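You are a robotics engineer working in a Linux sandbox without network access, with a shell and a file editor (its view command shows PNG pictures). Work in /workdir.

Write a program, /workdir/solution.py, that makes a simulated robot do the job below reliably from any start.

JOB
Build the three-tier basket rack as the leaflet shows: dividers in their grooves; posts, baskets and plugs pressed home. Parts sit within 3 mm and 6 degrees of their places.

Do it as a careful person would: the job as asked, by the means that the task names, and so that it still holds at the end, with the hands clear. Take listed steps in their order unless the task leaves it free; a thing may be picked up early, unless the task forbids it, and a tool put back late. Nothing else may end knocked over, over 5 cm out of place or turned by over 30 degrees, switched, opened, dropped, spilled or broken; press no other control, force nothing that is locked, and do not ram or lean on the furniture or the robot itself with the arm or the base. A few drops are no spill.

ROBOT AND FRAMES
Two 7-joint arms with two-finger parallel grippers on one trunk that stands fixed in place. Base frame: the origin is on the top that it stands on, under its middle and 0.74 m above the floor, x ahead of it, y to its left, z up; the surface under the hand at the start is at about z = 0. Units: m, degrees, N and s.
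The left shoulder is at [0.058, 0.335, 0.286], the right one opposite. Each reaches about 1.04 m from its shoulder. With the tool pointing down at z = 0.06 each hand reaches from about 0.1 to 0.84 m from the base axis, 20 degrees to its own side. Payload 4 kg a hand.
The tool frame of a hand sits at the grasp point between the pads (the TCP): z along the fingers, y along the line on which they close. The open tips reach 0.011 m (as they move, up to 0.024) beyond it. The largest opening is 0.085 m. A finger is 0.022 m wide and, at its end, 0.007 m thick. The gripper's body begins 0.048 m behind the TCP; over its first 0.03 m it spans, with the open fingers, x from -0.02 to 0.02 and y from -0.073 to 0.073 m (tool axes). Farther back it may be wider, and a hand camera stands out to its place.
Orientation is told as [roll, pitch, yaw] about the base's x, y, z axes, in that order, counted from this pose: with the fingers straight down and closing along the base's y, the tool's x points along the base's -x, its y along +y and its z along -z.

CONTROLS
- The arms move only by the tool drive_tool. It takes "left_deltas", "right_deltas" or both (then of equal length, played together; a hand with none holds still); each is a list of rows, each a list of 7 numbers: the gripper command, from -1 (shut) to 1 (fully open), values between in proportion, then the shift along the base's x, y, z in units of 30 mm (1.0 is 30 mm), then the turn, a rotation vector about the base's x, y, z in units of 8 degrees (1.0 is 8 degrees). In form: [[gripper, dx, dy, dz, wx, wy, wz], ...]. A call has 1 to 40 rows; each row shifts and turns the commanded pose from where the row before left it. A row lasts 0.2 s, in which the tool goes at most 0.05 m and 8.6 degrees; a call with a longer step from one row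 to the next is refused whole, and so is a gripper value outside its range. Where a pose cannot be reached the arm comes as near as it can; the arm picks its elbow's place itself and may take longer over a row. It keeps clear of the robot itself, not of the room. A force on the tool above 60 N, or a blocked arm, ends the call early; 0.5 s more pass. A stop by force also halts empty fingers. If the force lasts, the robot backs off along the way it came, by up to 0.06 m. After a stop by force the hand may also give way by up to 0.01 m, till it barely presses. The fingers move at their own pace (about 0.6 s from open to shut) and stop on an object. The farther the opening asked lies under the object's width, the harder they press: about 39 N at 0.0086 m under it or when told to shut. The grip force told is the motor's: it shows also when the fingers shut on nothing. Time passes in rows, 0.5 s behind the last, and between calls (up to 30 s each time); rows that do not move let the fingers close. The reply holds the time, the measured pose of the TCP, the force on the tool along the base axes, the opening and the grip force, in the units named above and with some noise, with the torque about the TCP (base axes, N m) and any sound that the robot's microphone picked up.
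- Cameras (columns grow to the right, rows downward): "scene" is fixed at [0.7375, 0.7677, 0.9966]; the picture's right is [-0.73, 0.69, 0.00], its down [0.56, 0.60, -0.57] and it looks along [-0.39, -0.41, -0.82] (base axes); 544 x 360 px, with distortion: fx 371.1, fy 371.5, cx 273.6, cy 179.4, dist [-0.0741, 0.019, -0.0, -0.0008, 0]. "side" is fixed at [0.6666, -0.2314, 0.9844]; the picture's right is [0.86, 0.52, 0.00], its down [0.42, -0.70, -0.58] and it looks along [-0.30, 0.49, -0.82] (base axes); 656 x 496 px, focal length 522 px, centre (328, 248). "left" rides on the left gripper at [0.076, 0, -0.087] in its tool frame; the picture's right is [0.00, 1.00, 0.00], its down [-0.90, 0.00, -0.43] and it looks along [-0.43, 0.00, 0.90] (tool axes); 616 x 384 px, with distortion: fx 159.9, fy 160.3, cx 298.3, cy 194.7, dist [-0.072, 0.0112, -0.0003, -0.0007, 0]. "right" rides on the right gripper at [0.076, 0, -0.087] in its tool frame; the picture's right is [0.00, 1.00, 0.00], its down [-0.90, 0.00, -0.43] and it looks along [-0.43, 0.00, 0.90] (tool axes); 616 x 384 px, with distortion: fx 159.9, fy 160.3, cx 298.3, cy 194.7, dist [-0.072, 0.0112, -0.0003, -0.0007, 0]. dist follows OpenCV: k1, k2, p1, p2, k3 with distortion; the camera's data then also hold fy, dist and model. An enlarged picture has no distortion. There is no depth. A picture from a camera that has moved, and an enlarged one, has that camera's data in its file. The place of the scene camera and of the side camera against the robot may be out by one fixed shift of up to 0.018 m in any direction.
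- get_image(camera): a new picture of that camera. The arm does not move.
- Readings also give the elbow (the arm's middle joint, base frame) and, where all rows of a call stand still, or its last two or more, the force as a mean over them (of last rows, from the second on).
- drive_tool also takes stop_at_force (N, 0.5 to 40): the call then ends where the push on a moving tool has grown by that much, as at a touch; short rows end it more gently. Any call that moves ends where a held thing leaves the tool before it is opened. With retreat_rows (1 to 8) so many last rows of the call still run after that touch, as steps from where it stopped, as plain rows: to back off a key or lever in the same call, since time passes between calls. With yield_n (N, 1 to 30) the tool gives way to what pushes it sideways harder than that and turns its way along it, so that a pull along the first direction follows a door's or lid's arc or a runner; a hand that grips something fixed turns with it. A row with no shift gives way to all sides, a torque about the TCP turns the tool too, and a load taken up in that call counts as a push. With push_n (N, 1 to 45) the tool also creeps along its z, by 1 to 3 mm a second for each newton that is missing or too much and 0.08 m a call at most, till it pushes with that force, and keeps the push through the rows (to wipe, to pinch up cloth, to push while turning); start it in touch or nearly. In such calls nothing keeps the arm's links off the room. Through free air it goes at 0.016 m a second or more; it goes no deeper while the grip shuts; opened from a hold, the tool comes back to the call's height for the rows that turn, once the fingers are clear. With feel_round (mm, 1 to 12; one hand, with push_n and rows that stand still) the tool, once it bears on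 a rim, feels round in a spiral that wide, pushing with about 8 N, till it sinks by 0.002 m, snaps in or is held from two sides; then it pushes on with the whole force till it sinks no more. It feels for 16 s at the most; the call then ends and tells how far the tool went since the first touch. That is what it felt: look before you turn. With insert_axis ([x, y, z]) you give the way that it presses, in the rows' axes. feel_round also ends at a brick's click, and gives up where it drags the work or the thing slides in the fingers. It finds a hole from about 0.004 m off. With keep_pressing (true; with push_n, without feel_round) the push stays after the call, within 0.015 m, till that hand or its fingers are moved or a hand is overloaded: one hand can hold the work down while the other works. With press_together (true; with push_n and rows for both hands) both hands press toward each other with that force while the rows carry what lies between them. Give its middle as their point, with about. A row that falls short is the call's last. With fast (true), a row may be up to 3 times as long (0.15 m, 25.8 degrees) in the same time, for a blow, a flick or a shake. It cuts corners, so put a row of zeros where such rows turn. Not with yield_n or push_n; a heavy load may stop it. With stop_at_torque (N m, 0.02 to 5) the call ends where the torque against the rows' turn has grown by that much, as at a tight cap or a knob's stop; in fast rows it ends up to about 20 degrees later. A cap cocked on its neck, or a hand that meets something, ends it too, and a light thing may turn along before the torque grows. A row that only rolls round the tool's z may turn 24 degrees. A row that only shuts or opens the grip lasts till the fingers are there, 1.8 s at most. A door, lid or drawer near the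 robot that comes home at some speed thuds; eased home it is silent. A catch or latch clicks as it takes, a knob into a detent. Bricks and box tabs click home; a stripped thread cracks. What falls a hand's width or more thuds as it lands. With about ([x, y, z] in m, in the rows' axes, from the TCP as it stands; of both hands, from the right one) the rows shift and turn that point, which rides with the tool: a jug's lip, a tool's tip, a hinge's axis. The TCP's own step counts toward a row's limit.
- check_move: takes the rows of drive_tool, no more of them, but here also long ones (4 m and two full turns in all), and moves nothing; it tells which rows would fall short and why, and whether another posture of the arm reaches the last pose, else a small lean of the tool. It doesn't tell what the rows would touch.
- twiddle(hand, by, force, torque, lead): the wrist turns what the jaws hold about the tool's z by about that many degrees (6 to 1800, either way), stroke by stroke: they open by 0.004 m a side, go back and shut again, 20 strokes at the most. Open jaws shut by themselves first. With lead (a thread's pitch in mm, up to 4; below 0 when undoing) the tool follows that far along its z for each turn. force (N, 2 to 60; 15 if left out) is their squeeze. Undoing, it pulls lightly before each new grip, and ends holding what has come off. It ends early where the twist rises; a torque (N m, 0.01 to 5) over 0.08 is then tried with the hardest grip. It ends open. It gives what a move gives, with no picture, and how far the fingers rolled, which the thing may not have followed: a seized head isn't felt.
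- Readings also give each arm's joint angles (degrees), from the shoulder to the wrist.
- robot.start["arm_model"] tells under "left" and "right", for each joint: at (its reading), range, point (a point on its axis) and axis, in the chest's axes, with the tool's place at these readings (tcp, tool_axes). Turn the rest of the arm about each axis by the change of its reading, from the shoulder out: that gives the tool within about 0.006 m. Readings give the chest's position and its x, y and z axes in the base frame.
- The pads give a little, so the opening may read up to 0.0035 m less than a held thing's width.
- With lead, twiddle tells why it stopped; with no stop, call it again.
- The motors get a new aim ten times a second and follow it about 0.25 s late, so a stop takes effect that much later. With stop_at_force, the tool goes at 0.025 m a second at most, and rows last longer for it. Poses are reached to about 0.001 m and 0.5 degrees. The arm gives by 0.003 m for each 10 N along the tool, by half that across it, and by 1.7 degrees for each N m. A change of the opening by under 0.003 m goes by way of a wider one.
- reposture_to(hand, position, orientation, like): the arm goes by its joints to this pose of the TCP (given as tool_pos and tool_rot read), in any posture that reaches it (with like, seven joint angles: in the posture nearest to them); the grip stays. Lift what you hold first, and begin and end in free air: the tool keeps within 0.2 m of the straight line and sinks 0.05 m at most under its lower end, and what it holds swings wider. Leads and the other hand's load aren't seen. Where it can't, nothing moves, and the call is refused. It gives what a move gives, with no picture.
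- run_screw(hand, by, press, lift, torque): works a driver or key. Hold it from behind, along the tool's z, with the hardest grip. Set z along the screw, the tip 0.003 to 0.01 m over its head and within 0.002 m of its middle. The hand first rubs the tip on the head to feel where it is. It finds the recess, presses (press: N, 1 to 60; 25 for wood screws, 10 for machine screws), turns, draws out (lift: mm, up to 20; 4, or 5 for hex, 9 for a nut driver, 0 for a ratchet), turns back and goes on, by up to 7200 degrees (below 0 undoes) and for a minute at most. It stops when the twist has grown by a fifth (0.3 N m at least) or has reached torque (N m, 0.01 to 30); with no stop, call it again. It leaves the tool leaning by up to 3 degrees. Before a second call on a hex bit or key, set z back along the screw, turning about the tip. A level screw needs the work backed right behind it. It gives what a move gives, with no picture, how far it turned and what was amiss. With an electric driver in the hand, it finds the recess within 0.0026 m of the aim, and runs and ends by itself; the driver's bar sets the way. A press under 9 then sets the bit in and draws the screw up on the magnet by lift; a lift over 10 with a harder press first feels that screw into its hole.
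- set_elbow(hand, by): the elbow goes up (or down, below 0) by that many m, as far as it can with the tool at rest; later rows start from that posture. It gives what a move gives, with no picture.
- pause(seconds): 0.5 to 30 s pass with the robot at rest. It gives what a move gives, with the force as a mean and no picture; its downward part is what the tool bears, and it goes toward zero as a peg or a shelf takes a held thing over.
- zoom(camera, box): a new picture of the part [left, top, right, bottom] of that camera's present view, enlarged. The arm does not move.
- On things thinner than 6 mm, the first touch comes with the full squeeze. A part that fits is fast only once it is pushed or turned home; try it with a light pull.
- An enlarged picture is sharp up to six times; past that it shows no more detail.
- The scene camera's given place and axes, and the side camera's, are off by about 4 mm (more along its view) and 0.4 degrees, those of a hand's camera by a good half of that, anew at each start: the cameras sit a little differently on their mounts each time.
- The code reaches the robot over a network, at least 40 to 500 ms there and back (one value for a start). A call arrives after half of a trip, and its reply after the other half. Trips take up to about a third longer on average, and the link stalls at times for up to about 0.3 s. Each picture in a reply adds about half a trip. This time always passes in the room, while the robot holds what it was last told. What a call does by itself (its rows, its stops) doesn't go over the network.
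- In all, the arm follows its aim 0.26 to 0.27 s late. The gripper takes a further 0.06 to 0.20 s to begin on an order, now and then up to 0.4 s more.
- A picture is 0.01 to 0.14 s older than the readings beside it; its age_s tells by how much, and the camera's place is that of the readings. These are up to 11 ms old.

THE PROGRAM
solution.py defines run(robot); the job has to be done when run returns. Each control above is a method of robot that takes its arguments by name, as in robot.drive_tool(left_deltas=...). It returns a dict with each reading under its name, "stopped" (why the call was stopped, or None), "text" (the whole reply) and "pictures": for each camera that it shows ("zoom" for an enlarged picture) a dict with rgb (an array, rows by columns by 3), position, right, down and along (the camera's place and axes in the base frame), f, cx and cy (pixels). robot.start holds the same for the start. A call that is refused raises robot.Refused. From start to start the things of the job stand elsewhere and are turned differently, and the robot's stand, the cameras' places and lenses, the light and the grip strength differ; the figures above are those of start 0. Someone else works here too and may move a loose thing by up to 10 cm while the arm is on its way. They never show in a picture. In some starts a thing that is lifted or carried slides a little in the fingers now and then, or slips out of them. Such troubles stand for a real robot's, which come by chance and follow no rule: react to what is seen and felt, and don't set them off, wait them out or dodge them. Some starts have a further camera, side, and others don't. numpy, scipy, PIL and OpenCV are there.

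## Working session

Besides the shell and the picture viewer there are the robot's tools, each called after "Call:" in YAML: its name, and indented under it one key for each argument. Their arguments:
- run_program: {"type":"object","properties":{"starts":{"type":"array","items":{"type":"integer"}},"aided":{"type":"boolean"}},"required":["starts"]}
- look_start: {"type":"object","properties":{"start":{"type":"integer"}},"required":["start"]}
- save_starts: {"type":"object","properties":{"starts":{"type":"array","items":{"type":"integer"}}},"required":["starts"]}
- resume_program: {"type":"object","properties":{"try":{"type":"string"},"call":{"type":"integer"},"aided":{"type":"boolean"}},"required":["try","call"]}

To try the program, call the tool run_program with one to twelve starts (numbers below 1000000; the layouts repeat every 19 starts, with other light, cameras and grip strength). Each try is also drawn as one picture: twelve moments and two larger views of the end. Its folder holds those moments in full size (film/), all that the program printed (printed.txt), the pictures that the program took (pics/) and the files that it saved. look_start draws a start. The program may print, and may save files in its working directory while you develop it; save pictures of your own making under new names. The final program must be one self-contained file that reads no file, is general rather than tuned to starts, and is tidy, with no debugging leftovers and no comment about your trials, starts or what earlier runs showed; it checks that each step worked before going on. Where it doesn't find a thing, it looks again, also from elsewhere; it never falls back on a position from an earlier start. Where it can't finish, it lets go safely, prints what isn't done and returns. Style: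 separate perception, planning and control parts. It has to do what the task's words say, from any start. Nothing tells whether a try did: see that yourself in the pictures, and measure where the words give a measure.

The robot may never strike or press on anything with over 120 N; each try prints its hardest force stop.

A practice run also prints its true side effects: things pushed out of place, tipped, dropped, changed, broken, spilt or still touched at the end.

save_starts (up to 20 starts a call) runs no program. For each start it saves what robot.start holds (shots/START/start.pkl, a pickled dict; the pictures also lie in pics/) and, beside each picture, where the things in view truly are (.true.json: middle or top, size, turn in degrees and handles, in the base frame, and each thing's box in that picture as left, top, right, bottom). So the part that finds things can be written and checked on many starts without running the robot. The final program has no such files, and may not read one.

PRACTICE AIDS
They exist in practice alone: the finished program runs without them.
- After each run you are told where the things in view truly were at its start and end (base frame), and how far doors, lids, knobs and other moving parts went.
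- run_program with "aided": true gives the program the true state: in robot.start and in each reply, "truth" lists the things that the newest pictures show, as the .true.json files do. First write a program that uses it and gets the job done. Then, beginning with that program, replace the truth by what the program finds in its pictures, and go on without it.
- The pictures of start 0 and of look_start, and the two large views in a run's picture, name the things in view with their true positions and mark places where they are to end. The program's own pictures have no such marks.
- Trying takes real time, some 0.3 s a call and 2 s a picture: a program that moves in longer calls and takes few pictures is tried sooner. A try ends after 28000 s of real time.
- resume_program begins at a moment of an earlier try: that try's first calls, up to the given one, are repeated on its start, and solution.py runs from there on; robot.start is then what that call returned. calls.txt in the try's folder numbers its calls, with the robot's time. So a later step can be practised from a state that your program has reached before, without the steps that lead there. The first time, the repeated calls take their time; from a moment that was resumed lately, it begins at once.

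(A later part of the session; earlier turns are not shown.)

```bash
cd /workdir && for s in 50 51 52 53 54 55 56 59; do echo == $s; grep -B7 "PRINT.*slipped" runs/022_start$s/log.txt | grep -v TRUE | cut -c1-250 | grep "^#\|PRINT\|>>" ; done | head -120
```

```text
== 50
#104 t=272.6 l repos err=[-0.3 -0.3 -0.6] dq=0.3 -> [0.3991, -0.0123, 0.1701] [0.0, -10.3, 75.1] F[-0.2, 0.7, -0.7] T[0.03, 0.04, -0.01] w=0.0316 
#105 t=276.9 l drive g=-0.27 d=[  0.3   0.3 -71.4] stop=6 -> [0.3992, -0.0119, 0.0984] [0.1, -10.3, 75.1] F[0.6, 0.2, -0.8] T[-0.03, -0.01, -0.01] w=0.0313 
#106 t=278.5 l drive g=-1.00 d=[0. 0. 0.]  -> [0.3995, -0.0119, 0.0987] [-0.2, -10.1, 75.1] F[1.0, 0.2, 0.9] T[0.01, -0.04, 0.0] w=0.0164 
#107 t=282.8 l drive g=-1.00 d=[ 0.  0. 72.] stop=12 -> [0.3991, -0.0121, 0.171] [-0.2, -10.0, 75.1] F[-0.5, 0.3, 0.3] T[-0.02, 0.0, -0.04] w=0.0164 
#108 t=285.0 l repos err=[-0.4  0.8  0.2] dq=0.3 -> [0.3874, 0.2187, 0.2165] [-0.1, -9.8, 119.6] F[-0.8, -0.5, -0.2] T[-0.03, 0.01, 0.0] w=0.0164 
#109 t=287.8 l repos err=[-0.1  0.7  0.3] dq=1.6 -> [0.3348, 0.4115, 0.2166] [-0.1, -9.8, 119.5] F[0.0, 0.7, 0.5] T[-0.01, -0.03, -0.02] w=0.0001 STOP:stopped (left hand): the held thing left the tool; the commanded pose is now the measured 
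#110 t=289.2 l drive g=-0.27 d=[0. 0. 0.]  -> [0.3348, 0.4115, 0.2166] [-0.1, -9.8, 119.5] F[0.2, 0.9, -0.7] T[0.0, -0.03, 0.01] w=0.0308 
PRINT post on the blue basket: the post slipped from the fingers
== 51
#129 t=335.0 l drive g=-1.00 d=[0. 0. 0.]  -> [0.3492, -0.0124, 0.0998] [-0.1, -9.8, 74.9] F[-0.3, 0.0, 0.2] T[-0.02, -0.02, 0.0] w=0.0164 
#130 t=339.4 l drive g=-1.00 d=[ 0.  0. 72.] stop=12 -> [0.3494, -0.0116, 0.1707] [-0.1, -9.8, 74.9] F[0.1, -0.7, 0.1] T[0.0, 0.0, 0.0] w=0.0164 
#131 t=340.9 l repos err=[0.3 0.2 0.1] dq=0.6 -> [0.3495, -0.0117, 0.2207] [-0.1, -9.7, 74.9] F[0.1, -0.2, -0.4] T[-0.02, 0.03, -0.01] w=0.0164 
#132 t=342.3 l repos err=[-0.3 -0.3  0.2] dq=2.5 -> [0.2878, -0.0638, 0.2208] [-0.1, -9.8, 74.9] F[-0.4, -0.6, 0.1] T[0.01, 0.02, -0.03] w=0.0164 
#133 t=346.1 l repos err=[ 0.2 -0.4  0.3] dq=1.9 -> [0.3471, 0.2183, 0.218] [0.0, -10.0, 179.3] F[-0.3, 0.1, 0.5] T[0.01, 0.02, -0.01] w=0.0 
      >> heard: thud
#134 t=347.5 l drive g=-0.27 d=[0. 0. 0.]  -> [0.3473, 0.2189, 0.2177] [0.0, -10.0, 179.3] F[0.0, 0.2, 0.9] T[-0.02, -0.01, -0.01] w=0.0309 
PRINT post on the blue basket: the post slipped from the fingers
#472 t=1087.8 l drive g=-0.05 d=[  0.    0.2 -49.3] stop=6 -> [0.4737, 0.0346, 0.0372] [0.0, 0.1, -164.8] F[-0.5, -0.1, -0.5] T[-0.01, -0.01, -0.02] w=0.0409 
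#473 t=1089.1 l drive g=-1.00 d=[0. 0. 0.]  -> [0.4737, 0.0346, 0.0374] [0.0, 0.1, -164.8] F[-0.2, -0.7, 0.6] T[0.03, 0.0, -0.01] w=0.0203 
#474 t=1092.5 l drive g=-1.00 d=[ 0.  0. 50.] stop=12 -> [0.4744, 0.034, 0.087] [0.1, 0.1, -164.8] F[0.5, 0.1, 0.5] T[0.0, 0.02, -0.02] w=0.0203 
#475 t=1094.3 l repos err=[-0.1 -0.   0.6] dq=0.2 -> [0.4744, 0.0342, 0.1973] [0.0, 0.1, -164.8] F[0.5, -0.4, -0.2] T[0.0, 0.0, -0.04] w=0.0203 
#476 t=1097.0 l repos err=[-0.6  0.4  0. ] dq=0.9 -> [0.3852, 0.3453, 0.3319] [-0.1, -0.1, -89.8] F[-0.9, -0.2, -0.4] T[-0.02, -0.03, 0.01] w=0.0 
      >> heard: thud
#477 t=1098.3 l drive g=-0.05 d=[0. 0. 0.]  -> [0.386, 0.3444, 0.3318] [0.1, -0.1, -89.9] F[0.2, 0.4, 0.4] T[0.01, 0.04, 0.0] w=0.0399 
PRINT plug on the yellow basket: the plug slipped from the fingers
== 52
#299 t=756.2 l repos err=[ 0.1 -0.3 -0.2] dq=0.1 -> [0.2835, 0.6046, 0.1148] [0.0, 0.0, -90.2] F[0.8, -0.2, 0.4] T[0.03, 0.02, 0.03] w=0.0444 
#300 t=760.5 l drive g=0.05 d=[ -0.1   0.3 -64.8] stop=6 -> [0.2833, 0.6048, 0.0506] [0.0, 0.0, -90.2] F[-0.7, -1.1, 0.0] T[0.01, -0.02, 0.01] w=0.0444 
#301 t=762.4 l drive g=-1.00 d=[0. 0. 0.]  -> [0.2831, 0.6047, 0.0506] [-0.2, 0.0, -90.2] F[-0.7, -0.4, 0.3] T[0.0, 0.14, -0.01] w=0.0247 
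#302 t=766.8 l drive g=-1.00 d=[ 0.  0. 65.] stop=12 -> [0.2836, 0.6057, 0.1146] [0.1, 0.0, -90.2] F[0.6, -0.4, -0.6] T[-0.02, -0.06, 0.02] w=0.0242 
#303 t=771.2 l repos err=[ 0.  -0.1 -0.1] dq=2.9 -> [0.2837, 0.6063, 0.4049] [0.0, 0.0, -90.2] F[0.4, -0.2, -0.3] T[-0.01, -0.01, 0.01] w=0.0003 STOP:stopped (left hand): the held thing left the tool; the commanded pose is now the measured 
      >> heard: thud
#304 t=772.7 l drive g=0.05 d=[0. 0. 0.]  -> [0.2837, 0.6063, 0.4049] [0.0, 0.0, -90.2] F[0.2, -0.5, -0.8] T[0.02, 0.0, 0.01] w=0.0448 
PRINT yellow basket on the pink basket: the yellow basket slipped from the fingers
#464 t=1204.4 l repos err=[-0.4 -0.1 -0.3] dq=0.4 -> [0.3834, 0.6857, 0.1317] [0.2, 0.1, 179.6] F[0.7, -0.3, 0.1] T[0.02, -0.02, 0.0] w=0.022 
#465 t=1209.0 l drive g=-0.48 d=[  0.4   0.1 -71.7] stop=6 -> [0.3839, 0.6861, 0.0596] [0.1, 0.1, 179.6] F[-0.6, -0.3, 0.8] T[0.04, -0.01, 0.0] w=0.022 
#466 t=1210.5 l drive g=-1.00 d=[0. 0. 0.]  -> [0.3838, 0.6854, 0.0596] [0.1, 0.1, 179.7] F[0.1, -0.6, 0.1] T[-0.02, 0.01, 0.01] w=0.0023 
#467 t=1215.0 l drive g=-1.00 d=[ 0.  0. 72.] stop=12 -> [0.3828, 0.686, 0.1238] [0.1, 0.1, 179.6] F[0.1, 0.1, -0.8] T[-0.01, -0.02, -0.02] w=0.0 STOP:stopped in row 18 (left hand): the held thing left the tool; the commanded pose is now the
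#468 t=1216.5 l drive g=-0.48 d=[0. 0. 0.]  -> [0.3829, 0.686, 0.124] [0.1, 0.1, 179.6] F[0.7, 0.3, 1.0] T[0.0, -0.02, 0.03] w=0.0221 
PRINT divider on the yellow basket: the divider slipped from the fingers
== 53
#331 t=711.9 l repos err=[ 0.5  0.2 -0.2] dq=0.1 -> [0.3485, 0.2335, 0.1007] [0.0, -18.0, 149.9] F[0.4, -0.6, 0.3] T[0.0, 0.0, 0.02] w=0.0405 
#332 t=715.1 l drive g=-0.05 d=[ -0.5  -0.2 -49.8] stop=6 -> [0.3485, 0.2334, 0.0517] [0.0, -18.1, 149.9] F[-0.1, 0.5, -0.2] T[-0.02, 0.0, -0.04] w=0.0405 
#333 t=716.2 l drive g=-1.00 d=[0. 0. 0.]  -> [0.3483, 0.2334, 0.0515] [0.0, -18.1, 149.9] F[-0.6, -0.3, 0.1] T[0.01, -0.02, -0.02] w=0.0205 
#334 t=719.2 l drive g=-1.00 d=[ 0.  0. 50.] stop=12 -> [0.3483, 0.2336, 0.0911] [0.0, -18.1, 149.9] F[0.1, 0.4, 0.5] T[0.02, 0.0, 0.01] w=0.0001 STOP:stopped in row 12 (left hand): the held thing left the tool; the commanded pose is now the
#335 t=720.4 l drive g=-0.05 d=[0. 0. 0.]  -> [0.3483, 0.2336, 0.0911] [0.0, -18.1, 149.9] F[1.0, 0.2, 0.8] T[0.01, 0.0, -0.01] w=0.0399 
PRINT plug on the yellow basket: the plug slipped from the fingers
#381 t=806.1 l drive g=-0.05 d=[ -0.5  -0.4 -49.8] stop=6 -> [0.3814, 0.3754, 0.0492] [0.1, 0.0, 134.8] F[0.1, -0.6, -0.4] T[0.02, -0.02, 0.01] w=0.0404 
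#382 t=807.4 l drive g=-1.00 d=[0. 0. 0.]  -> [0.3813, 0.3754, 0.0491] [0.1, 0.0, 134.8] F[-0.6, -0.5, -0.2] T[-0.01, 0.03, 0.01] w=0.0202 
#383 t=810.5 l drive g=-1.00 d=[ 0.  0. 50.] stop=12 -> [0.3812, 0.3756, 0.0985] [0.1, 0.0, 134.8] F[0.3, -0.1, 0.3] T[0.0, 0.02, 0.01] w=0.0202 
#384 t=814.0 l repos err=[-0.2 -0.3  0.3] dq=2.1 -> [0.3612, 0.4332, 0.3598] [-0.2, 0.0, -165.2] F[-1.4, -0.6, 0.4] T[0.01, -0.01, 0.02] w=0.0202 
#385 t=815.3 l repos err=[-0.8 -0.2 -0.6] dq=2.5 -> [0.2845, 0.4085, 0.3589] [-0.2, 0.1, -165.2] F[-0.4, -0.5, 0.7] T[-0.02, 0.02, 0.02] w=0.0 
      >> heard: thud
#386 t=816.9 l drive g=-0.05 d=[0. 0. 0.]  -> [0.2847, 0.4085, 0.359] [-0.2, 0.1, -165.2] F[-0.1, 0.4, -0.1] T[-0.02, -0.02, 0.02] w=0.04 
PRINT plug on the yellow basket: the plug slipped from the fingers
== 54
#94 t=271.7 l repos err=[-0.   0.4 -0.2] dq=1.3 -> [0.3841, 0.5955, 0.1318] [0.5, -25.1, 179.8] F[0.7, -0.2, -0.3] T[0.0, -0.01, 0.02] w=0.022 
#95 t=276.0 l drive g=-0.48 d=[  0.   -0.4 -71.8] stop=6 -> [0.3843, 0.5954, 0.0599] [0.3, -25.0, 179.8] F[0.2, 0.0, -0.3] T[0.0, 0.01, 0.0] w=0.022 
#96 t=277.3 l drive g=-1.00 d=[0. 0. 0.]  -> [0.3843, 0.5954, 0.0597] [0.3, -25.0, 179.8] F[0.1, 0.7, -0.5] T[-0.02, 0.01, -0.02] w=0.0022 
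#97 t=280.3 l drive g=-1.00 d=[ 0.  0. 72.] stop=12 -> [0.3843, 0.5954, 0.0996] [0.3, -25.0, 179.8] F[0.1, -0.7, -0.3] T[0.01, -0.04, -0.02] w=0.0004 STOP:stopped in row 12 (left hand): the held thing left the tool; the commanded pose is now the
#98 t=281.4 l drive g=-0.48 d=[0. 0. 0.]  -> [0.3843, 0.5954, 0.0997] [0.3, -25.0, 179.8] F[-1.0, -0.1, 0.0] T[0.01, -0.01, 0.01] w=0.0218 
PRINT divider on the blue basket: the divider slipped from the fingers
#194 t=496.0 l repos err=[ 0.4  0.4 -0.1] dq=0.3 -> [0.2314, -0.0829, 0.1149] [0.1, 0.2, 89.2] F[0.7, -0.7, -0.7] T[-0.02, -0.03, -0.01] w=0.045 
#195 t=500.1 l drive g=0.05 d=[ -0.4  -0.4 -64.9] stop=6 -> [0.231, -0.0828, 0.0504] [0.1, 0.2, 89.2] F[-0.3, 0.9, 0.6] T[0.01, 0.0, -0.01] w=0.045 
#196 t=501.9 l drive g=-1.00 d=[0. 0. 0.]  -> [0.231, -0.0829, 0.0507] [0.2, 0.2, 89.1] F[-0.4, 0.6, 0.2] T[-0.02, 0.09, 0.0] w=0.0244 
#197 t=506.3 l drive g=-1.00 d=[ 0.  0. 65.] stop=12 -> [0.2309, -0.0831, 0.1151] [0.1, 0.2, 89.2] F[-0.3, 0.7, -0.5] T[0.0, 0.02, 0.03] w=0.0001 STOP:stopped in row 17 (left hand): the held thing left the tool; the commanded pose is now the
#198 t=507.6 l drive g=0.05 d=[0. 0. 0.]  -> [0.2308, -0.083, 0.1148] [0.1, 0.2, 89.2] F[-0.5, 0.8, 0.6] T[0.01, -0.02, 0.02] w=0.0447 
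PRINT pink basket on the blue basket: the pink basket slipped from the fingers
== 55
#95 t=231.3 l repos err=[-0.1  0.  -0.2] dq=0.2 -> [0.3501, -0.0117, 0.1706] [0.1, -10.0, 75.0] F[0.5, -0.7, -0.2] T[-0.01, 0.01, 0.01] w=0.031 
#96 t=235.6 l drive g=-0.27 d=[  0.1  -0.  -71.8] stop=6 -> [0.3509, -0.0121, 0.0984] [0.2, -10.0, 75.0] F[0.7, 0.2, 0.1] T[-0.03, 0.03, -0.04] w=0.031 
#97 t=236.7 l drive g=-1.00 d=[0. 0. 0.]  -> [0.3509, -0.0123, 0.0988] [0.1, -10.0, 75.0] F[0.4, 0.0, 0.8] T[-0.01, -0.01, -0.01] w=0.0166 
#98 t=240.9 l drive g=-1.00 d=[ 0.  0. 72.] stop=12 -> [0.3501, -0.0125, 0.1713] [0.1, -9.9, 75.0] F[0.4, 1.1, 0.2] T[-0.02, -0.03, 0.01] w=0.0001 
#99 t=242.2 l drive g=-0.27 d=[0. 0. 0.]  -> [0.3501, -0.0125, 0.1712] [0.1, -10.0, 75.0] F[0.7, 0.0, -0.2] T[0.0, -0.01, 0.0] w=0.0308 
PRINT post on the blue basket: the post slipped from the fingers
#303 t=672.9 l drive g=-0.48 d=[ -0.2  -0.9 -72.2] stop=6 -> [0.3857, 0.6858, 0.0596] [0.0, 0.1, 179.6] F[-0.1, -0.1, 0.1] T[-0.03, 0.01, -0.03] w=0.022 
#304 t=673.9 l drive g=-1.00 d=[0. 0. 0.]  -> [0.3851, 0.6856, 0.0593] [0.2, 0.1, 179.7] F[0.6, -1.5, -0.9] T[-0.09, 0.0, 0.03] w=0.0023 
#305 t=678.2 l drive g=-1.00 d=[ 0.  0. 72.] stop=12 -> [0.3848, 0.6863, 0.1315] [0.0, 0.2, 179.6] F[-1.6, -0.5, -0.5] T[0.04, -0.01, 0.05] w=0.0023 
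#306 t=680.7 l repos err=[-0.4  0.1  0.1] dq=0.4 -> [0.3843, 0.6862, 0.3218] [0.0, 0.1, 179.6] F[0.0, -0.7, 0.1] T[0.0, -0.03, 0.0] w=0.0023 
#307 t=682.9 l repos err=[ 9.7 22.  -2.3] dq=3.6 -> [0.3755, 0.4552, 0.369] [-0.3, 0.3, 179.6] F[-0.8, -1.3, 0.4] T[-0.03, -0.04, 0.04] w=0.0 STOP:stopped (left hand): the held thing left the tool; the commanded pose is now the measured 
      >> heard: thud
#308 t=684.0 l drive g=-0.48 d=[0. 0. 0.]  -> [0.3764, 0.4564, 0.3681] [-0.3, 0.2, 179.6] F[0.4, -0.2, 0.3] T[-0.01, 0.02, 0.03] w=0.022 
PRINT divider on the yellow basket: the divider slipped from the fingers
== 56
#180 t=416.1 l repos err=[ 0.3 -0.  -0.1] dq=0.2 -> [0.2629, 0.0009, 0.1149] [0.0, 0.1, 71.6] F[-0.5, -0.8, 1.0] T[0.0, -0.05, 0.0] w=0.0451 
#181 t=420.1 l drive g=0.05 d=[ -0.3   0.  -64.9] stop=6 -> [0.2629, 0.0004, 0.0498] [0.1, 0.1, 71.6] F[-0.3, 1.0, 0.1] T[0.01, -0.02, -0.01] w=0.0451 
#182 t=421.1 l drive g=-1.00 d=[0. 0. 0.]  -> [0.2629, 0.0004, 0.0503] [0.3, 0.2, 71.6] F[0.0, 0.1, 0.5] T[0.15, 0.07, -0.03] w=0.0244 
#183 t=425.1 l drive g=-1.00 d=[ 0.  0. 65.] stop=12 -> [0.263, 0.0011, 0.1164] [0.0, 0.2, 71.6] F[-0.6, 0.2, -0.4] T[-0.03, -0.04, -0.02] w=0.0244 
#184 t=427.0 l repos err=[0.1 0.1 0.2] dq=1.3 -> [0.2632, 0.0012, 0.2264] [0.0, 0.2, 71.6] F[0.3, -0.6, 0.6] T[-0.03, 0.03, -0.05] w=0.0 
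#185 t=428.2 l drive g=0.05 d=[0. 0. 0.]  -> [0.2629, 0.0012, 0.226] [0.1, 0.1, 71.6] F[1.0, 0.3, -0.2] T[0.01, 0.01, 0.0] w=0.0443 
PRINT pink basket on the blue basket: the pink basket slipped from the fingers
== 59
#274 t=589.9 l drive g=-0.27 d=[ -0.6   0.2 -72.6] stop=6 -> [0.415, -0.0583, 0.0984] [-0.1, -10.1, 104.9] F[0.5, 0.6, 0.2] T[-0.01, 0.03, -0.01] w=0.0302 
#275 t=591.3 l drive g=-1.00 d=[0. 0. 0.]  -> [0.415, -0.0584, 0.0986] [-0.1, -10.1, 104.9] F[0.6, -0.6, 0.7] T[0.0, -0.05, -0.02] w=0.0165 
#276 t=595.5 l drive g=-1.00 d=[ 0.  0. 72.] stop=12 -> [0.4145, -0.058, 0.1707] [-0.1, -10.1, 104.9] F[0.8, 0.2, -0.6] T[-0.02, -0.02, -0.02] w=0.0165 
#277 t=598.1 l repos err=[-0.3 -0.2 -0.2] dq=0.9 -> [0.3463, 0.2185, 0.3214] [-0.1, -10.1, 104.9] F[-1.3, -0.1, 0.5] T[0.03, -0.01, 0.0] w=0.0165 
#278 t=601.1 l repos err=[-0.2  0.6 -0.4] dq=0.9 -> [0.2844, 0.4094, 0.3212] [0.0, -9.8, 105.2] F[-0.5, -0.1, -0.7] T[-0.04, -0.03, -0.02] w=0.0001 STOP:stopped (left hand): the held thing left the tool; the commanded pose is now the measured 
      >> heard: thud
#279 t=602.3 l drive g=-0.27 d=[0. 0. 0.]  -> [0.2844, 0.4094, 0.3211] [0.0, -9.8, 105.2] F[-0.3, 0.9, -0.6] T[-0.02, -0.01, 0.01] w=0.0308 
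PRINT post on the pink basket: the post slipped from the fingers
```

```bash
cd /workdir && dev/ev runs/022_start60; grep -n "PRINT\|@_calibrate" runs/022_start60/log.txt | cut -c1-250; awk '/^#[0-9]+/{n=substr($1,2)+0} n>=395 && n<=470' runs/022_start60/log.txt | cut -c1-210 | head -150
```

```text
123: post: the post did not go in
361: @find divider [385.8 684.8 62.7] [0. 0. 0.2] (76.7s)
394: plug: the plug did not go in
439: plug: the plug is not where it was seen
450: @find plug [426.6 74.8 34.1] [0. 0. 2.7] (6.4s)
455: plug: the plug was missed: the fingers met something
463: @find plug [426.3 74.3 34.2] [0. 0. 0.9] (6.6s)
496: plug: the plug is not where it was seen
574: @find None (42.6s)
644: @find None (38.0s)
644: Stopped: a further plug is not to be seen.
646: Not done: the plug.
61:  @_calibrate [219.1 299.5  72. ] [-0.  -0.  90.2] [array([ 1.36,  2.22, -3.04,  0.17,  0.19,  0.1 ]), array([ 0.22, -2.91,  1.56, -0.  ,  0.07, -0.07])] (1.5s)
227:PRINT post on the blue basket: the post did not go in
680:PRINT plug on the yellow basket: the plug did not go in
754:PRINT plug on the yellow basket: the plug is not where it was seen
776:PRINT plug on the yellow basket: the plug was missed: the fingers met something
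841:PRINT plug on the yellow basket: the plug is not where it was seen
1040:PRINT Stopped: a further plug is not to be seen.
1043:PRINT Not done: the plug on the yellow basket.
#395 t=901.9 l repos err=[ 0.2 -0.1  0.2] dq=1.5 -> [0.2874, 0.4112, 0.359] [-0.3, 0.3, 75.2] F[-0.1, 0.2, -0.1] T[0.03, -0.01, 0.02] w=0.0201 
#396 t=907.8 r repos err=[-0.1  0.  -0.1] dq=1.9 -> [0.4154, -0.0601, 0.4298] [-23.0, 4.6, 150.1] F[0.1, -0.9, 0.6] T[0.01, 0.0, -0.02] w=0.0002 
#397 t=913.6 r repos err=[ 0.3 -0.1 -0.5] dq=2.1 -> [0.2571, 0.2395, 0.5193] [-0.3, -46.9, 80.1] F[-0.2, 0.8, 0.8] T[-0.01, 0.03, 0.01] w=0.0002 
#398 zoom right _side_view
      TRUE grey divider [0.221, 0.3, 0.157] yaw 90.0 tilt 0
      TRUE domed plug [0.287, 0.411, 0.333] yaw -68.0 tilt 1
  @best plug 0.50 [287.7 411.  343.7] [-0.3  3.9 75.2] d=[ 0.7 -0.2 -1.5] [-0.   3.6  0. ] foot=[ 0.  -0.8 -1.4] (0.1s)
#399 zoom left bring
  @sight_basket yellow 84 [220.9 300.5 282.7] [  0.1  -0.1 -90. ] d=[-0.  -0.3  0.1] [-0.  0.  0.] (0.0s)
  @bring seat [286.8 410.6 295.1] [-0.1  0.1 75. ] (0.4s)
#400 t=915.1 l repos err=[-0.2 -0.5 -0.1] dq=0.4 -> [0.2862, 0.4095, 0.3275] [-0.2, -3.5, 74.9] F[-0.6, 0.0, 1.0] T[0.02, -0.04, 0.04] w=0.0201 
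#401 t=916.6 l drive g=-1.00 d=[  0.    0.  -25.5] stop=4 -> [0.2872, 0.4101, 0.3182] [-0.2, -3.4, 74.9] F[-0.1, 0.6, 1.3] T[0.02, 0.02, -0.01] w=0.0201 STOP:stopped in row 5 (left hand): the force on the tool 
#402 t=918.3 l drive g=-1.00 d=[0. 0. 0.] push=14 -> [0.289, 0.4105, 0.3174] [-0.6, -3.7, 74.9] F[-0.9, -0.7, 13.8] T[-0.02, -0.06, -0.02] w=0.0201 
  @entered plug False at [2.7 0.6 7.3]
#403 t=919.5 l drive g=-1.00 d=[ 0.   0.  10.2] stop=8 -> [0.2883, 0.4104, 0.3212] [-0.3, -3.2, 74.9] F[0.8, 0.3, 0.1] T[-0.04, -0.02, 0.03] w=0.0201 
#404 t=920.3 l repos err=[ 0.2 -0.3  0.3] dq=0.5 -> [0.2898, 0.4097, 0.3279] [0.1, -3.5, 74.9] F[-0.2, 0.0, 1.2] T[0.01, -0.01, -0.01] w=0.0201 
#405 t=921.8 l drive g=-1.00 d=[  0.    0.  -25.5] stop=4 -> [0.2898, 0.41, 0.3185] [0.1, -3.4, 74.8] F[-0.3, 1.0, 1.3] T[0.0, 0.01, -0.01] w=0.0201 STOP:stopped in row 5 (left hand): the force on the tool chan
#406 t=923.6 l drive g=-1.00 d=[0. 0. 0.] push=14 -> [0.2905, 0.4097, 0.3176] [-0.3, -3.7, 74.9] F[-1.0, 1.1, 13.4] T[0.02, -0.05, 0.01] w=0.0201 
  @entered plug False at [ 4.2 -0.2  7.5]
#407 t=924.8 l drive g=-1.00 d=[ 0.  0. 10.] stop=8 -> [0.2904, 0.4089, 0.3201] [0.0, -3.2, 74.8] F[0.0, 0.2, -0.8] T[0.01, 0.04, 0.04] w=0.0201 
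#408 t=925.6 l repos err=[-0.   0.5  0.6] dq=0.5 -> [0.2832, 0.4105, 0.3282] [0.0, -3.3, 74.9] F[0.1, -0.7, 1.2] T[0.02, 0.03, 0.01] w=0.0201 
#409 t=927.1 l drive g=-1.00 d=[  0.    0.  -25.5] stop=4 -> [0.2836, 0.4107, 0.3184] [0.0, -3.2, 74.9] F[-0.2, -0.5, 1.5] T[0.0, 0.01, -0.01] w=0.0201 STOP:stopped in row 5 (left hand): the force on the tool c
#410 t=928.9 l drive g=-1.00 d=[0. 0. 0.] push=14 -> [0.2831, 0.4096, 0.3134] [-0.1, -3.2, 74.8] F[-0.3, -1.6, 5.3] T[-0.03, -0.06, -0.01] w=0.0201 
  @entered plug True at [-3.3 -0.4  3.3]
#411 t=930.3 l drive g=-0.05 d=[0. 0. 0.]  -> [0.283, 0.4093, 0.3134] [-0.2, -3.2, 74.8] F[0.1, 0.4, -0.1] T[0.01, 0.03, -0.01] w=0.0408 
#412 t=931.9 l drive g=-0.05 d=[ 0.  0. 50.]  -> [0.2831, 0.4102, 0.3623] [-0.2, -3.2, 74.8] F[-0.7, 0.6, -0.9] T[0.0, -0.04, -0.01] w=0.0408 
#413 t=937.7 r repos err=[ 0.4 -0.1  0.2] dq=6.0 -> [0.4168, -0.0608, 0.4303] [-22.9, 5.2, 149.7] F[0.4, -0.7, 0.4] T[0.0, -0.02, -0.02] w=0.0002 
#414 t=943.5 r repos err=[ 0.  -0.3  0.1] dq=4.0 -> [0.33, -0.3303, 0.3801] [0.0, 0.0, -139.8] F[0.2, -0.4, -0.6] T[0.0, 0.03, -0.02] w=0.0002 
#415 t=945.4 l repos err=[ 0.1  0.2 -0.4] dq=0.5 -> [0.2794, 0.4045, 0.4198] [0.0, -21.8, 40.1] F[0.7, -0.1, 0.5] T[0.0, -0.01, -0.04] w=0.0408 
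#416 zoom left inspect
      TRUE grey divider [0.217, 0.301, 0.262] yaw 90.0 tilt 0
      TRUE yellow basket [0.218, 0.301, 0.258] yaw 90.0 tilt 0
      TRUE short post [0.152, 0.411, 0.218] yaw 165.0 tilt 0
      TRUE short post [0.284, 0.411, 0.218] yaw 90.0 tilt 0
      TRUE short post [0.151, 0.191, 0.218] yaw 119.0 tilt 0
      TRUE short post [0.283, 0.191, 0.218] yaw 134.0 tilt 0
      TRUE domed plug [0.283, 0.41, 0.288] yaw -69.0 tilt 4
  @best plug 0.59 [285.4 411.  297.4] [-0.4  0.8 75. ] d=[0.1 1.4 2.4] [-0.2  0.7 -0. ] foot=[-1.3  0.1  2.4] (0.1s)
#417 t=946.5 l repos err=[ 0.7  0.2 -0.1] dq=2.6 -> [0.2873, 0.4107, 0.4116] [-0.1, -20.0, 40.2] F[0.2, -0.4, -0.8] T[0.01, -0.01, 0.05] w=0.0408 
#418 zoom left _examine
#419 t=952.4 l repos err=[ 0.3 -0.2 -0.1] dq=2.6 -> [0.2872, 0.4102, 0.4116] [0.0, -19.9, 139.9] F[1.1, 0.2, 0.1] T[-0.04, -0.02, 0.03] w=0.0408 
#420 zoom left _examine
#421 t=956.2 l repos err=[-0.5  0.2 -0.2] dq=1.5 -> [0.2865, 0.4109, 0.4115] [-0.1, -19.9, -139.9] F[0.4, -0.3, -0.2] T[-0.02, -0.02, -0.01] w=0.0408 
#422 zoom left _examine
  @pin_down plug 0.75 [284.3 409.6 300.1] [-1.1 -2.1 74.7] mid [284.6 410.  288.6] lean 2 from [287. 411. 284.] lean 0 (5.1s)
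  @inspect plug off [2.7 5. ] (5.5s)
#423 t=962.6 l drive g=-1.00 d=[0. 0. 0.]  -> [0.2865, 0.4108, 0.4115] [-0.1, -19.9, -140.0] F[0.2, -0.7, 0.0] T[0.04, 0.0, 0.03] w=0.0001 
#424 t=964.6 l repos err=[ 0.1 -0.  -0.4] dq=2.6 -> [0.2861, 0.4066, 0.3587] [0.0, 0.1, -149.8] F[0.4, 0.4, -0.3] T[0.0, -0.01, 0.03] w=0.0001 
#425 t=967.5 l drive g=-1.00 d=[  0.   0. -44.] stop=3 -> [0.2857, 0.4063, 0.3231] [0.0, 0.1, -149.7] F[-0.2, 0.4, 0.5] T[0.02, 0.0, 0.01] w=0.0001 STOP:stopped in row 12 (left hand): the force on the tool chan
#426 t=969.3 l drive g=-1.00 d=[0. 0. 0.] push=14 -> [0.2858, 0.4076, 0.318] [0.0, 0.4, -149.7] F[-0.7, 0.6, 13.9] T[0.01, 0.03, 0.02] w=0.0001 
      >> heard: snap
#427 t=971.0 l drive g=-1.00 d=[ 0.  0. 55.]  -> [0.2851, 0.4073, 0.3685] [0.0, 0.3, -150.2] F[-0.2, 0.6, 0.0] T[-0.05, 0.01, -0.01] w=0.0001 
  @press height -1.1 (0.1s)
#428 t=973.0 l repos err=[ 0.4 -0.2  0.1] dq=6.0 -> [0.2921, 0.4188, 0.4203] [0.0, -21.9, -119.9] F[0.5, 0.3, 0.5] T[-0.04, 0.0, -0.03] w=0.0001 
#429 zoom left inspect
      TRUE domed plug [0.284, 0.411, 0.283] yaw -69.0 tilt 0
  @best plug 0.79 [285.3 410.8 295.5] [-0.6  0.2 75. ] d=[-0.2  1.5  0.4] [-0.5  0.1 -0. ] foot=[-1.3  0.1  0.4] (0.1s)
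#430 t=982.6 l repos err=[-0.  0.  0.] dq=3.6 -> [0.2866, 0.4105, 0.4117] [-0.1, -19.9, 40.0] F[0.0, 0.4, -0.1] T[-0.01, 0.0, -0.04] w=0.0001 
#431 zoom left _examine
#432 t=988.5 l repos err=[-0.1  0.2 -0.1] dq=4.4 -> [0.2868, 0.4106, 0.4116] [0.2, -20.1, 139.7] F[0.0, -0.1, 0.2] T[0.0, 0.01, -0.01] w=0.0001 
#433 zoom left _examine
#434 t=992.3 l repos err=[-0.  -0.2 -0.4] dq=8.7 -> [0.287, 0.4105, 0.4113] [0.0, -19.8, -140.3] F[-0.1, 0.0, 0.1] T[0.01, 0.0, 0.03] w=0.0001 
#435 zoom left _examine
  @pin_down plug 0.75 [285.3 410.7 295.3] [ 0.8  2.2 75.5] mid [285.1 410.3 283.8] lean 2 from [287. 411. 284.] lean 0 (5.2s)
  @inspect plug off [1.5 0.2] (5.6s)
  @choose_grasp ===== plug [0.4427 0.1282 0.035 ] left hold 0.00 passing=False cost 1.32 (0.2s)
#436 t=999.4 l drive g=-0.05 d=[0. 0. 0.]  -> [0.2869, 0.4105, 0.4113] [0.0, -19.8, -139.8] F[-1.0, 0.4, -0.4] T[-0.02, 0.0, -0.03] w=0.0402 
#437 t=1001.9 l repos err=[ 0.5  0.  -0.5] dq=0.5 -> [0.424, 0.3111, 0.2509] [-2.5, -9.4, -158.2] F[0.6, -0.6, -0.2] T[0.0, 0.01, -0.02] w=0.0402 
#438 t=1004.4 l repos err=[-0.3 -0.  -0.5] dq=1.4 -> [0.4424, 0.1282, 0.0977] [-0.2, 0.1, -179.8] F[-1.0, 0.3, -0.4] T[0.01, 0.0, 0.01] w=0.0402 
#439 zoom left confirm
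  @search plug  (0.0s)
  @search plug  (0.0s)
  @confirm False [442.7 128.2  35. ] [0. 0. 0.] (0.0s)
PRINT plug on the yellow basket: the plug is not where it was seen
#440 t=1007.1 l repos err=[ 0.2 -0.  -0. ] dq=2.1 -> [0.4643, 0.1463, 0.2606] [-0.1, -11.9, -140.0] F[0.6, -0.8, -0.6] T[0.01, 0.0, 0.01] w=0.0402 
#441 zoom left _shots
  @search plug 0.75@[428, 76, 24] 0.51@[455, 73, 21] (1.0s)
#442 t=1010.6 l repos err=[-0.1  0.3  0.2] dq=0.8 -> [0.5078, 0.426, 0.3084] [3.3, -5.3, -140.9] F[-0.9, 0.2, 0.3] T[-0.02, 0.02, -0.03] w=0.0402 
#443 t=1012.9 l repos err=[-0.3  0.7  0.3] dq=0.4 -> [0.3697, 0.6807, 0.3603] [0.1, -0.1, -140.2] F[-0.4, 0.2, -0.4] T[0.01, 0.0, -0.02] w=0.0402 
#444 t=1015.0 r repos err=[-0.2  0.3 -0.3] dq=2.5 -> [0.4552, -0.1621, 0.3072] [1.0, -10.7, -110.5] F[-0.4, 0.3, -0.3] T[0.02, -0.01, 0.01] w=0.0002 
#445 t=1017.1 r repos err=[-0.6  0.6 -0.3] dq=1.0 -> [0.4284, 0.0762, 0.1515] [0.1, -20.1, -79.9] F[0.4, -0.3, 0.4] T[-0.03, 0.01, 0.02] w=0.0002 
#446 zoom right _examine
#447 t=1021.3 r repos err=[ 0.1 -0.3  0.7] dq=2.8 -> [0.4286, 0.0763, 0.1525] [0.1, -19.8, -0.1] F[0.1, 0.3, -0.3] T[-0.01, 0.02, -0.03] w=0.0002 
#448 zoom right _examine
#449 t=1032.6 r repos err=[0.3 0.4 0.1] dq=0.3 -> [0.4276, 0.0764, 0.1519] [-0.1, -20.0, 99.9] F[-0.1, 0.2, 0.0] T[-0.01, -0.01, 0.02] w=0.0002 
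#450 zoom right _examine
  @pin_down plug 0.52 [426.6  74.8  34.1] [-1.3 -0.8  2.7] mid [426.8  74.5  22.6] lean 2 from [428.  76.  24.] lean 0 (5.1s)
  @find plug [426.6  74.8  34.1] [0.  0.  2.7] (6.4s)
  @choose_grasp ===== plug [0.4266 0.0748 0.0341] right hold 0.83 passing=False cost 3.62 (1.9s)
#451 t=1040.8 r drive g=-0.05 d=[0. 0. 0.]  -> [0.4276, 0.0763, 0.1517] [-0.1, -20.0, 99.8] F[1.1, 0.2, 0.8] T[0.01, 0.01, 0.0] w=0.0403 
#452 t=1044.2 r repos err=[-0.2 -0.3  0.3] dq=2.0 -> [0.4262, 0.0735, 0.0992] [0.2, 10.0, 77.9] F[-0.7, 0.7, -0.4] T[0.0, 0.03, 0.0] w=0.0403 
#453 t=1045.0 r repos err=[-0.2 -0.5  0.3] dq=0.2 -> [0.4262, 0.0733, 0.0992] [0.2, 10.0, 77.9] F[0.7, -0.1, -0.4] T[-0.02, -0.03, 0.01] w=0.0403 
#454 t=1048.2 r drive g=-0.05 d=[  0.2   0.5 -50.3] stop=6 -> [0.4274, 0.0737, 0.0571] [0.1, 10.0, 77.9] F[-0.2, 0.2, 1.4] T[-0.01, -0.03, -0.02] w=0.0403 STOP:stopped in row 13 (right hand): the force on the t
#455 t=1049.8 r drive g=-0.05 d=[ 0.  0. 50.]  -> [0.4255, 0.0722, 0.108] [0.1, 9.9, 77.9] F[-0.1, -1.1, -1.2] T[-0.01, 0.0, -0.02] w=0.0403 
      >> heard: thud
PRINT plug on the yellow basket: the plug was missed: the fingers met something
#456 t=1058.0 r repos err=[-0.4  0.2 -0.3] dq=0.8 -> [0.4477, 0.0923, 0.2604] [-0.2, -11.9, -140.1] F[1.0, 0.0, 0.1] T[0.01, 0.0, -0.02] w=0.0403 
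#457 zoom right _shots
      TRUE domed plug [1.691, 0.077, -0.73] yaw 89.0 tilt 90
  @search plug 0.81@[427, 76, 23] 0.48@[397, 108, 20] 0.35@[397, 166, 22] 0.35@[397, 212, 22] (1.1s)
#458 t=1061.6 r repos err=[ 0.1 -0.1 -0.3] dq=0.5 -> [0.4276, 0.0752, 0.1515] [-0.3, -20.0, -100.1] F[-0.7, -0.5, 0.3] T[0.01, 0.0, 0.03] w=0.0403 
#459 zoom right _examine
#460 t=1066.5 r repos err=[ 0.5 -0.3  0.5] dq=1.6 -> [0.4277, 0.0762, 0.1523] [0.1, -19.9, -0.3] F[-0.4, -0.9, -0.4] T[0.0, 0.01, -0.03] w=0.0403 
#461 zoom right _examine
#462 t=1077.8 r repos err=[-0.6 -0.3  0. ] dq=0.6 -> [0.4254, 0.0757, 0.1518] [0.1, -20.3, 99.9] F[-0.3, 0.9, 0.5] T[0.0, -0.01, 0.02] w=0.0403 
#463 zoom right _examine
  @pin_down plug 0.49 [426.3  74.3  34.2] [ 0.9 -1.6  0.9] mid [426.6  74.5  22.7] lean 2 from [427.  76.  23.] lean 0 (5.1s)
  @find plug [426.3  74.3  34.2] [0.  0.  0.9] (6.6s)
  @choose_grasp ===== plug [0.4263 0.0743 0.0342] right hold 0.83 passing=False cost 3.69 (1.9s)
#464 t=1091.9 r repos err=[-0.  -0.  -0.3] dq=1.8 -> [0.426, 0.0733, 0.0986] [0.1, -10.0, -104.0] F[0.1, 0.8, 0.1] T[0.0, -0.01, 0.02] w=0.0403 
#465 t=1092.8 r repos err=[-0.  -0.3 -0. ] dq=0.1 -> [0.426, 0.073, 0.0989] [0.1, -10.0, -104.1] F[0.0, -0.5, -0.5] T[0.0, -0.02, 0.0] w=0.0403 
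#466 t=1095.9 r drive g=-0.05 d=[  0.    0.3 -50. ] stop=6 -> [0.4259, 0.0732, 0.0481] [0.0, -10.0, -104.1] F[0.3, -0.1, -0.2] T[-0.04, 0.03, 0.0] w=0.0403 
#467 t=1097.1 r drive g=-1.00 d=[0. 0. 0.]  -> [0.4259, 0.0736, 0.048] [0.0, -10.0, -104.1] F[-1.0, -0.1, -0.3] T[0.03, 0.03, 0.05] w=0.0202 
#468 t=1100.2 r drive g=-1.00 d=[ 0.  0. 50.] stop=12 -> [0.4264, 0.0725, 0.0992] [0.1, -10.0, -104.1] F[-0.3, -0.2, 0.5] T[0.0, -0.02, 0.0] w=0.0202 
#469 t=1102.6 r repos err=[0.1 0.1 0. ] dq=0.9 -> [0.4268, 0.0726, 0.289] [0.0, -10.1, -104.0] F[0.3, -0.3, 1.4] T[-0.03, 0.03, -0.02] w=0.0202 
#470 t=1106.3 r repos err=[ 0.   0.3 -0.1] dq=1.6 -> [0.2876, 0.1905, 0.3593] [0.0, -10.0, -30.0] F[0.5, 0.3, -0.2] T[0.01, -0.01, -0.03] w=0.0202 
```

```bash
cd /workdir && grep -A22 "@survey" runs/022_start60/log.txt | cut -c1-150; awk '/^#[0-9]+/{n=substr($1,2)+0} n<=70' runs/022_start60/log.txt | grep "@search\|zoom" | cut -c1-260; for s in 50 51 52 53 54 55 56 57 58 59 60 61; do echo $s $(grep -A22 "@survey" runs/022_start$s/log.txt | awk '{print $1}' | grep -c plug)  $(grep -A22 "@survey" runs/022_start$s/log.txt | awk '{print $1}' | grep -c divider) $(grep -A22 "@survey" runs/022_start$s/log.txt | awk '{print $1}' | grep -c post); done
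```

```text
  @survey 
    blue basket [219.1 299.5  72. ] [-0.  -0.  90.2]
    pink basket [219.9  -6.3  60. ] [ 0.   0.  90.3]
    yellow basket [220.7 603.8  60. ] [ 0.   0.  90.4]
    post [415.6  32.  119.5] [0. 0. 0.]
    post [350.2  32.3 119.5] [0. 0. 0.]
    post [350.5 -13.7 119.6] [0. 0. 0.]
    post [416.  -59.5 119.5] [0. 0. 0.]
    post [415.8 -13.6 119.5] [0. 0. 0.]
    post [ 350.2 -105.4  119.6] [0. 0. 0.]
    post [350.1 -59.7 119.6] [0. 0. 0.]
    post [ 415.2 -105.1  119.5] [0. 0. 0.]
    divider [385.9 595.2  61. ] [0.  0.  0.2]
    divider [385.7 640.1  61. ] [0.  0.  0.3]
    divider [384.9 550.8  60.9] [0.  0.  0.1]
    plug [472.5 381.7  23. ] [0. 0. 0.]
    plug [442.7 128.2  35. ] [0. 0. 0.]
    plug [413.  439.6  35. ] [0. 0. 0.]
    plug [459.8  84.2  23. ] [0. 0. 0.] (51.7s)
  @choose_grasp ===== divider [0.3849 0.5508 0.0609] left hold 1.00 passing=False cost 3.05 (0.7s)
#78 t=221.1 l drive g=-0.48 d=[0. 0. 0.]  -> [0.3248, 0.572, 0.3292] [0.1, -17.0, 99.8] F[-0.5, -0.1, 0.5] T[-0.01, 0.0, 0.03] w=0.0224 
#79 t=226.3 l repos err=[0.  0.3 0.2] dq=0.3 -> [0.385, 0.4911, 0.1321] [0.1, -25.0, -179.8] F[1.1, 0.0, -0.1] T[0.01, -0.03, 0.02] w=0.0224 
#80 zoom left confirm
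#3 zoom right _sweep
#5 zoom right _sweep
#9 zoom left _sweep
#11 zoom left _sweep
#14 zoom right _sweep
#16 zoom right _sweep
#20 zoom left _sweep
#22 zoom left _sweep
#25 zoom left _calibrate
#28 zoom left _calibrate
#31 zoom left _calibrate
#33 zoom left _calibrate
#38 zoom right _calibrate
#40 zoom right _calibrate
#42 zoom right _calibrate
#44 zoom right _calibrate
  @search post 0.88@[415, -14, 67] 0.85@[415, 32, 67] 0.84@[415, -60, 67] 0.80@[415, -106, 67] 0.80@[350, -106, 67] 0.79@[349, -60, 67] 0.76@[349, 32, 67] 0.74@[349, -14, 67] (0.4s)
  @search post 0.75@[350, 32, 67] 0.68@[416, 32, 67] 0.61@[352, -13, 67] 0.47@[416, -14, 67] 0.42@[417, -58, 67] 0.34@[459, 119, 67] 0.34@[451, -10, 67] 0.31@[444, 154, 67] 0.31@[451, 38, 67] (0.4s)
  @search post 0.39@[468, 414, 67] 0.35@[422, 455, 67] (0.3s)
  @search post 0.50@[112, 744, 67] 0.45@[107, 767, 67] 0.37@[469, 485, 67] 0.35@[142, 787, 67] (0.3s)
  @search post 0.82@[350, -105, 67] 0.76@[350, -60, 67] 0.73@[415, -105, 67] 0.70@[350, -14, 67] 0.67@[350, 33, 67] 0.57@[415, 31, 67] 0.54@[415, -60, 67] 0.43@[415, -13, 67] 0.37@[411, 82, 67] 0.31@[372, -25, 67] (0.4s)
  @search post 0.88@[416, 33, 67] 0.85@[416, -59, 67] 0.84@[416, -14, 67] 0.82@[351, -60, 67] 0.79@[416, -105, 67] 0.77@[351, -14, 67] 0.76@[351, -106, 67] 0.73@[350, 32, 67] 0.35@[466, 277, 67] (0.4s)
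  @search post 0.34@[467, 350, 67] (0.3s)
  @search post 0.33@[119, 522, 67] (0.2s)
  @search divider  (1.9s)
  @search divider  (2.8s)
  @search divider 0.69@[386, 595, 37] 0.47@[386, 640, 37] 0.33@[409, 591, 36] (2.2s)
  @search divider 0.55@[387, 549, 37] 0.46@[387, 597, 37] 0.32@[412, 550, 36] (1.7s)
  @search divider  (2.2s)
  @search divider  (2.3s)
  @search divider 0.58@[385, 551, 36] 0.57@[385, 596, 36] 0.48@[384, 641, 36] 0.32@[410, 551, 36] (2.5s)
  @search divider 0.71@[386, 641, 37] 0.37@[390, 685, 37] 0.34@[409, 641, 36] (1.8s)
  @search plug 0.35@[321, -44, 24] 0.30@[418, -82, 11] (0.5s)
  @search plug 0.88@[442, 125, 11] 0.71@[460, 77, 11] 0.32@[423, 40, 11] (0.5s)
  @search plug 0.82@[411, 437, 11] 0.61@[445, 129, 23] 0.54@[474, 383, 11] 0.33@[88, 465, 12] (0.5s)
  @search plug 0.51@[414, 440, 23] 0.49@[475, 383, 11] 0.39@[92, 791, 12] 0.37@[411, 422, 12] 0.35@[90, 767, 11] 0.35@[88, 688, 11] 0.34@[92, 743, 12] 0.31@[425, 665, 11] (0.5s)
  @search plug 0.72@[442, 126, 24] 0.63@[458, 93, 11] (0.5s)
  @search plug 0.94@[443, 128, 24] 0.83@[460, 84, 11] 0.68@[471, 380, 11] (0.6s)
  @search plug 0.92@[412, 439, 24] 0.78@[472, 382, 11] (0.6s)
  @search plug 0.73@[413, 440, 23] 0.32@[88, 486, 12] 0.31@[102, 472, 23] 0.31@[435, 694, 12] 0.30@[337, 691, 11] (0.5s)
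#47 zoom right _sweep
#49 zoom right _sweep
#53 zoom left _sweep
#55 zoom left _sweep
  @search divider  (2.0s)
  @search divider  (2.3s)
  @search divider  (2.3s)
  @search divider  (1.4s)
#58 zoom right _sweep
#60 zoom right _sweep
#64 zoom left _sweep
#66 zoom left _sweep
#69 zoom right _sweep
50 4 4 8
51 4 4 8
52 4 4 8
53 4 4 8
54 4 4 8
55 4 4 8
56 4 4 8
57 4 4 8
58 4 4 8
59 4 4 8
60 4 3 8
61 4 4 8
```

```bash
cd /workdir && awk '/^#[0-9]+/{n=substr($1,2)+0} n>=278 && n<=300' runs/022_start59/log.txt | grep -v "repos err" | cut -c1-200; ls runs/022_start59 | grep "c02[89].*png"
```

```text
      >> heard: thud
#279 t=602.3 l drive g=-0.27 d=[0. 0. 0.]  -> [0.2844, 0.4094, 0.3211] [0.0, -9.8, 105.2] F[-0.3, 0.9, -0.6] T[-0.02, -0.01, 0.01] w=0.0308 
PRINT post on the pink basket: the post slipped from the fingers
#281 zoom left _shots
      TRUE short post [0.312, 0.361, 0.064] yaw 96.0 tilt 0
  @search post 0.69@[313, 361, 67] 0.39@[467, 419, 22] 0.32@[467, 378, 22] (2.0s)
#283 zoom left _examine
#285 zoom left _examine
#287 zoom left _examine
  @pin_down post 0.51 [312.7 360.8 118.6] [0.1 0.  1.5] mid [312.7 360.8  66.1] lean 0 from [313. 361.  67.] lean 0 (1.6s)
  @find post [312.7 360.8 118.6] [0.  0.  1.5] (3.8s)
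  @choose_grasp ===== post [ 0.4145 -0.1063  0.1195] left hold 0.16 passing=False cost 1.62 (1.2s)
#289 zoom left confirm
  @search post 0.76@[416, -105, 67] (0.1s)
  @search post  (0.0s)
  @confirm True [ 416.4 -104.9  119.9] [0. 0. 0.] (0.1s)
#291 t=642.2 l drive g=-0.27 d=[  0.5  -0.  -71.2] stop=6 -> [0.4151, -0.1053, 0.0987] [0.0, -9.8, 30.2] F[-0.2, -1.0, 0.3] T[0.0, 0.01, -0.03] w=0.0308 
#293 t=644.4 l drive g=-1.00 d=[0. 0. 0.]  -> [0.4162, -0.1045, 0.0988] [0.0, -9.8, 30.2] F[0.1, -0.5, -0.4] T[-0.02, -0.01, 0.01] w=0.0162 
#294 t=648.6 l drive g=-1.00 d=[ 0.  0. 72.] stop=12 -> [0.4164, -0.1052, 0.1717] [0.0, -9.8, 30.3] F[-0.3, -0.7, -0.2] T[-0.02, -0.01, 0.0] w=0.0162 
#297 zoom left measure_load
      TRUE short post [0.285, 0.408, 0.29] yaw 150.0 tilt 0
  @best post 0.77 [284.6 408.8 343.7] [-0.3  0.1 90.1] d=[-0.8 -0.2  0.6] [-0. -0.  0.] foot=[ 0.2 -0.7  0.6] (0.1s)
#298 zoom left bring
  @sight_basket pink 70 [218.7 299.1 177.7] [  0.1  -0.  -90. ] d=[-0.2 -0.3  0.1] [-0.  -0.  -0.1] (0.0s)
  @bring seat [284.5 409.1 270.8] [-0.1  0.  90. ] (0.4s)
#300 t=657.3 l drive g=-1.00 d=[  0.   0. -27.] stop=4 -> [0.2845, 0.4097, 0.2553] [-0.1, -9.9, 90.1] F[0.0, 0.1, -1.3] T[0.02, 0.02, -0.03] w=0.0162 STOP:stopped in row 5 (left hand): the force on th
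c0281.png
c0283.png
c0285.png
c0287.png
c0289.png
c0297.png
c0298.png
```

```bash
cd /workdir && dev/mm 2 0.8 runs/022_start59/c0281.png runs/022_start59/c0283.png runs/022_start59/c0285.png runs/022_start59/c0287.png
```

```text
(no output)
```

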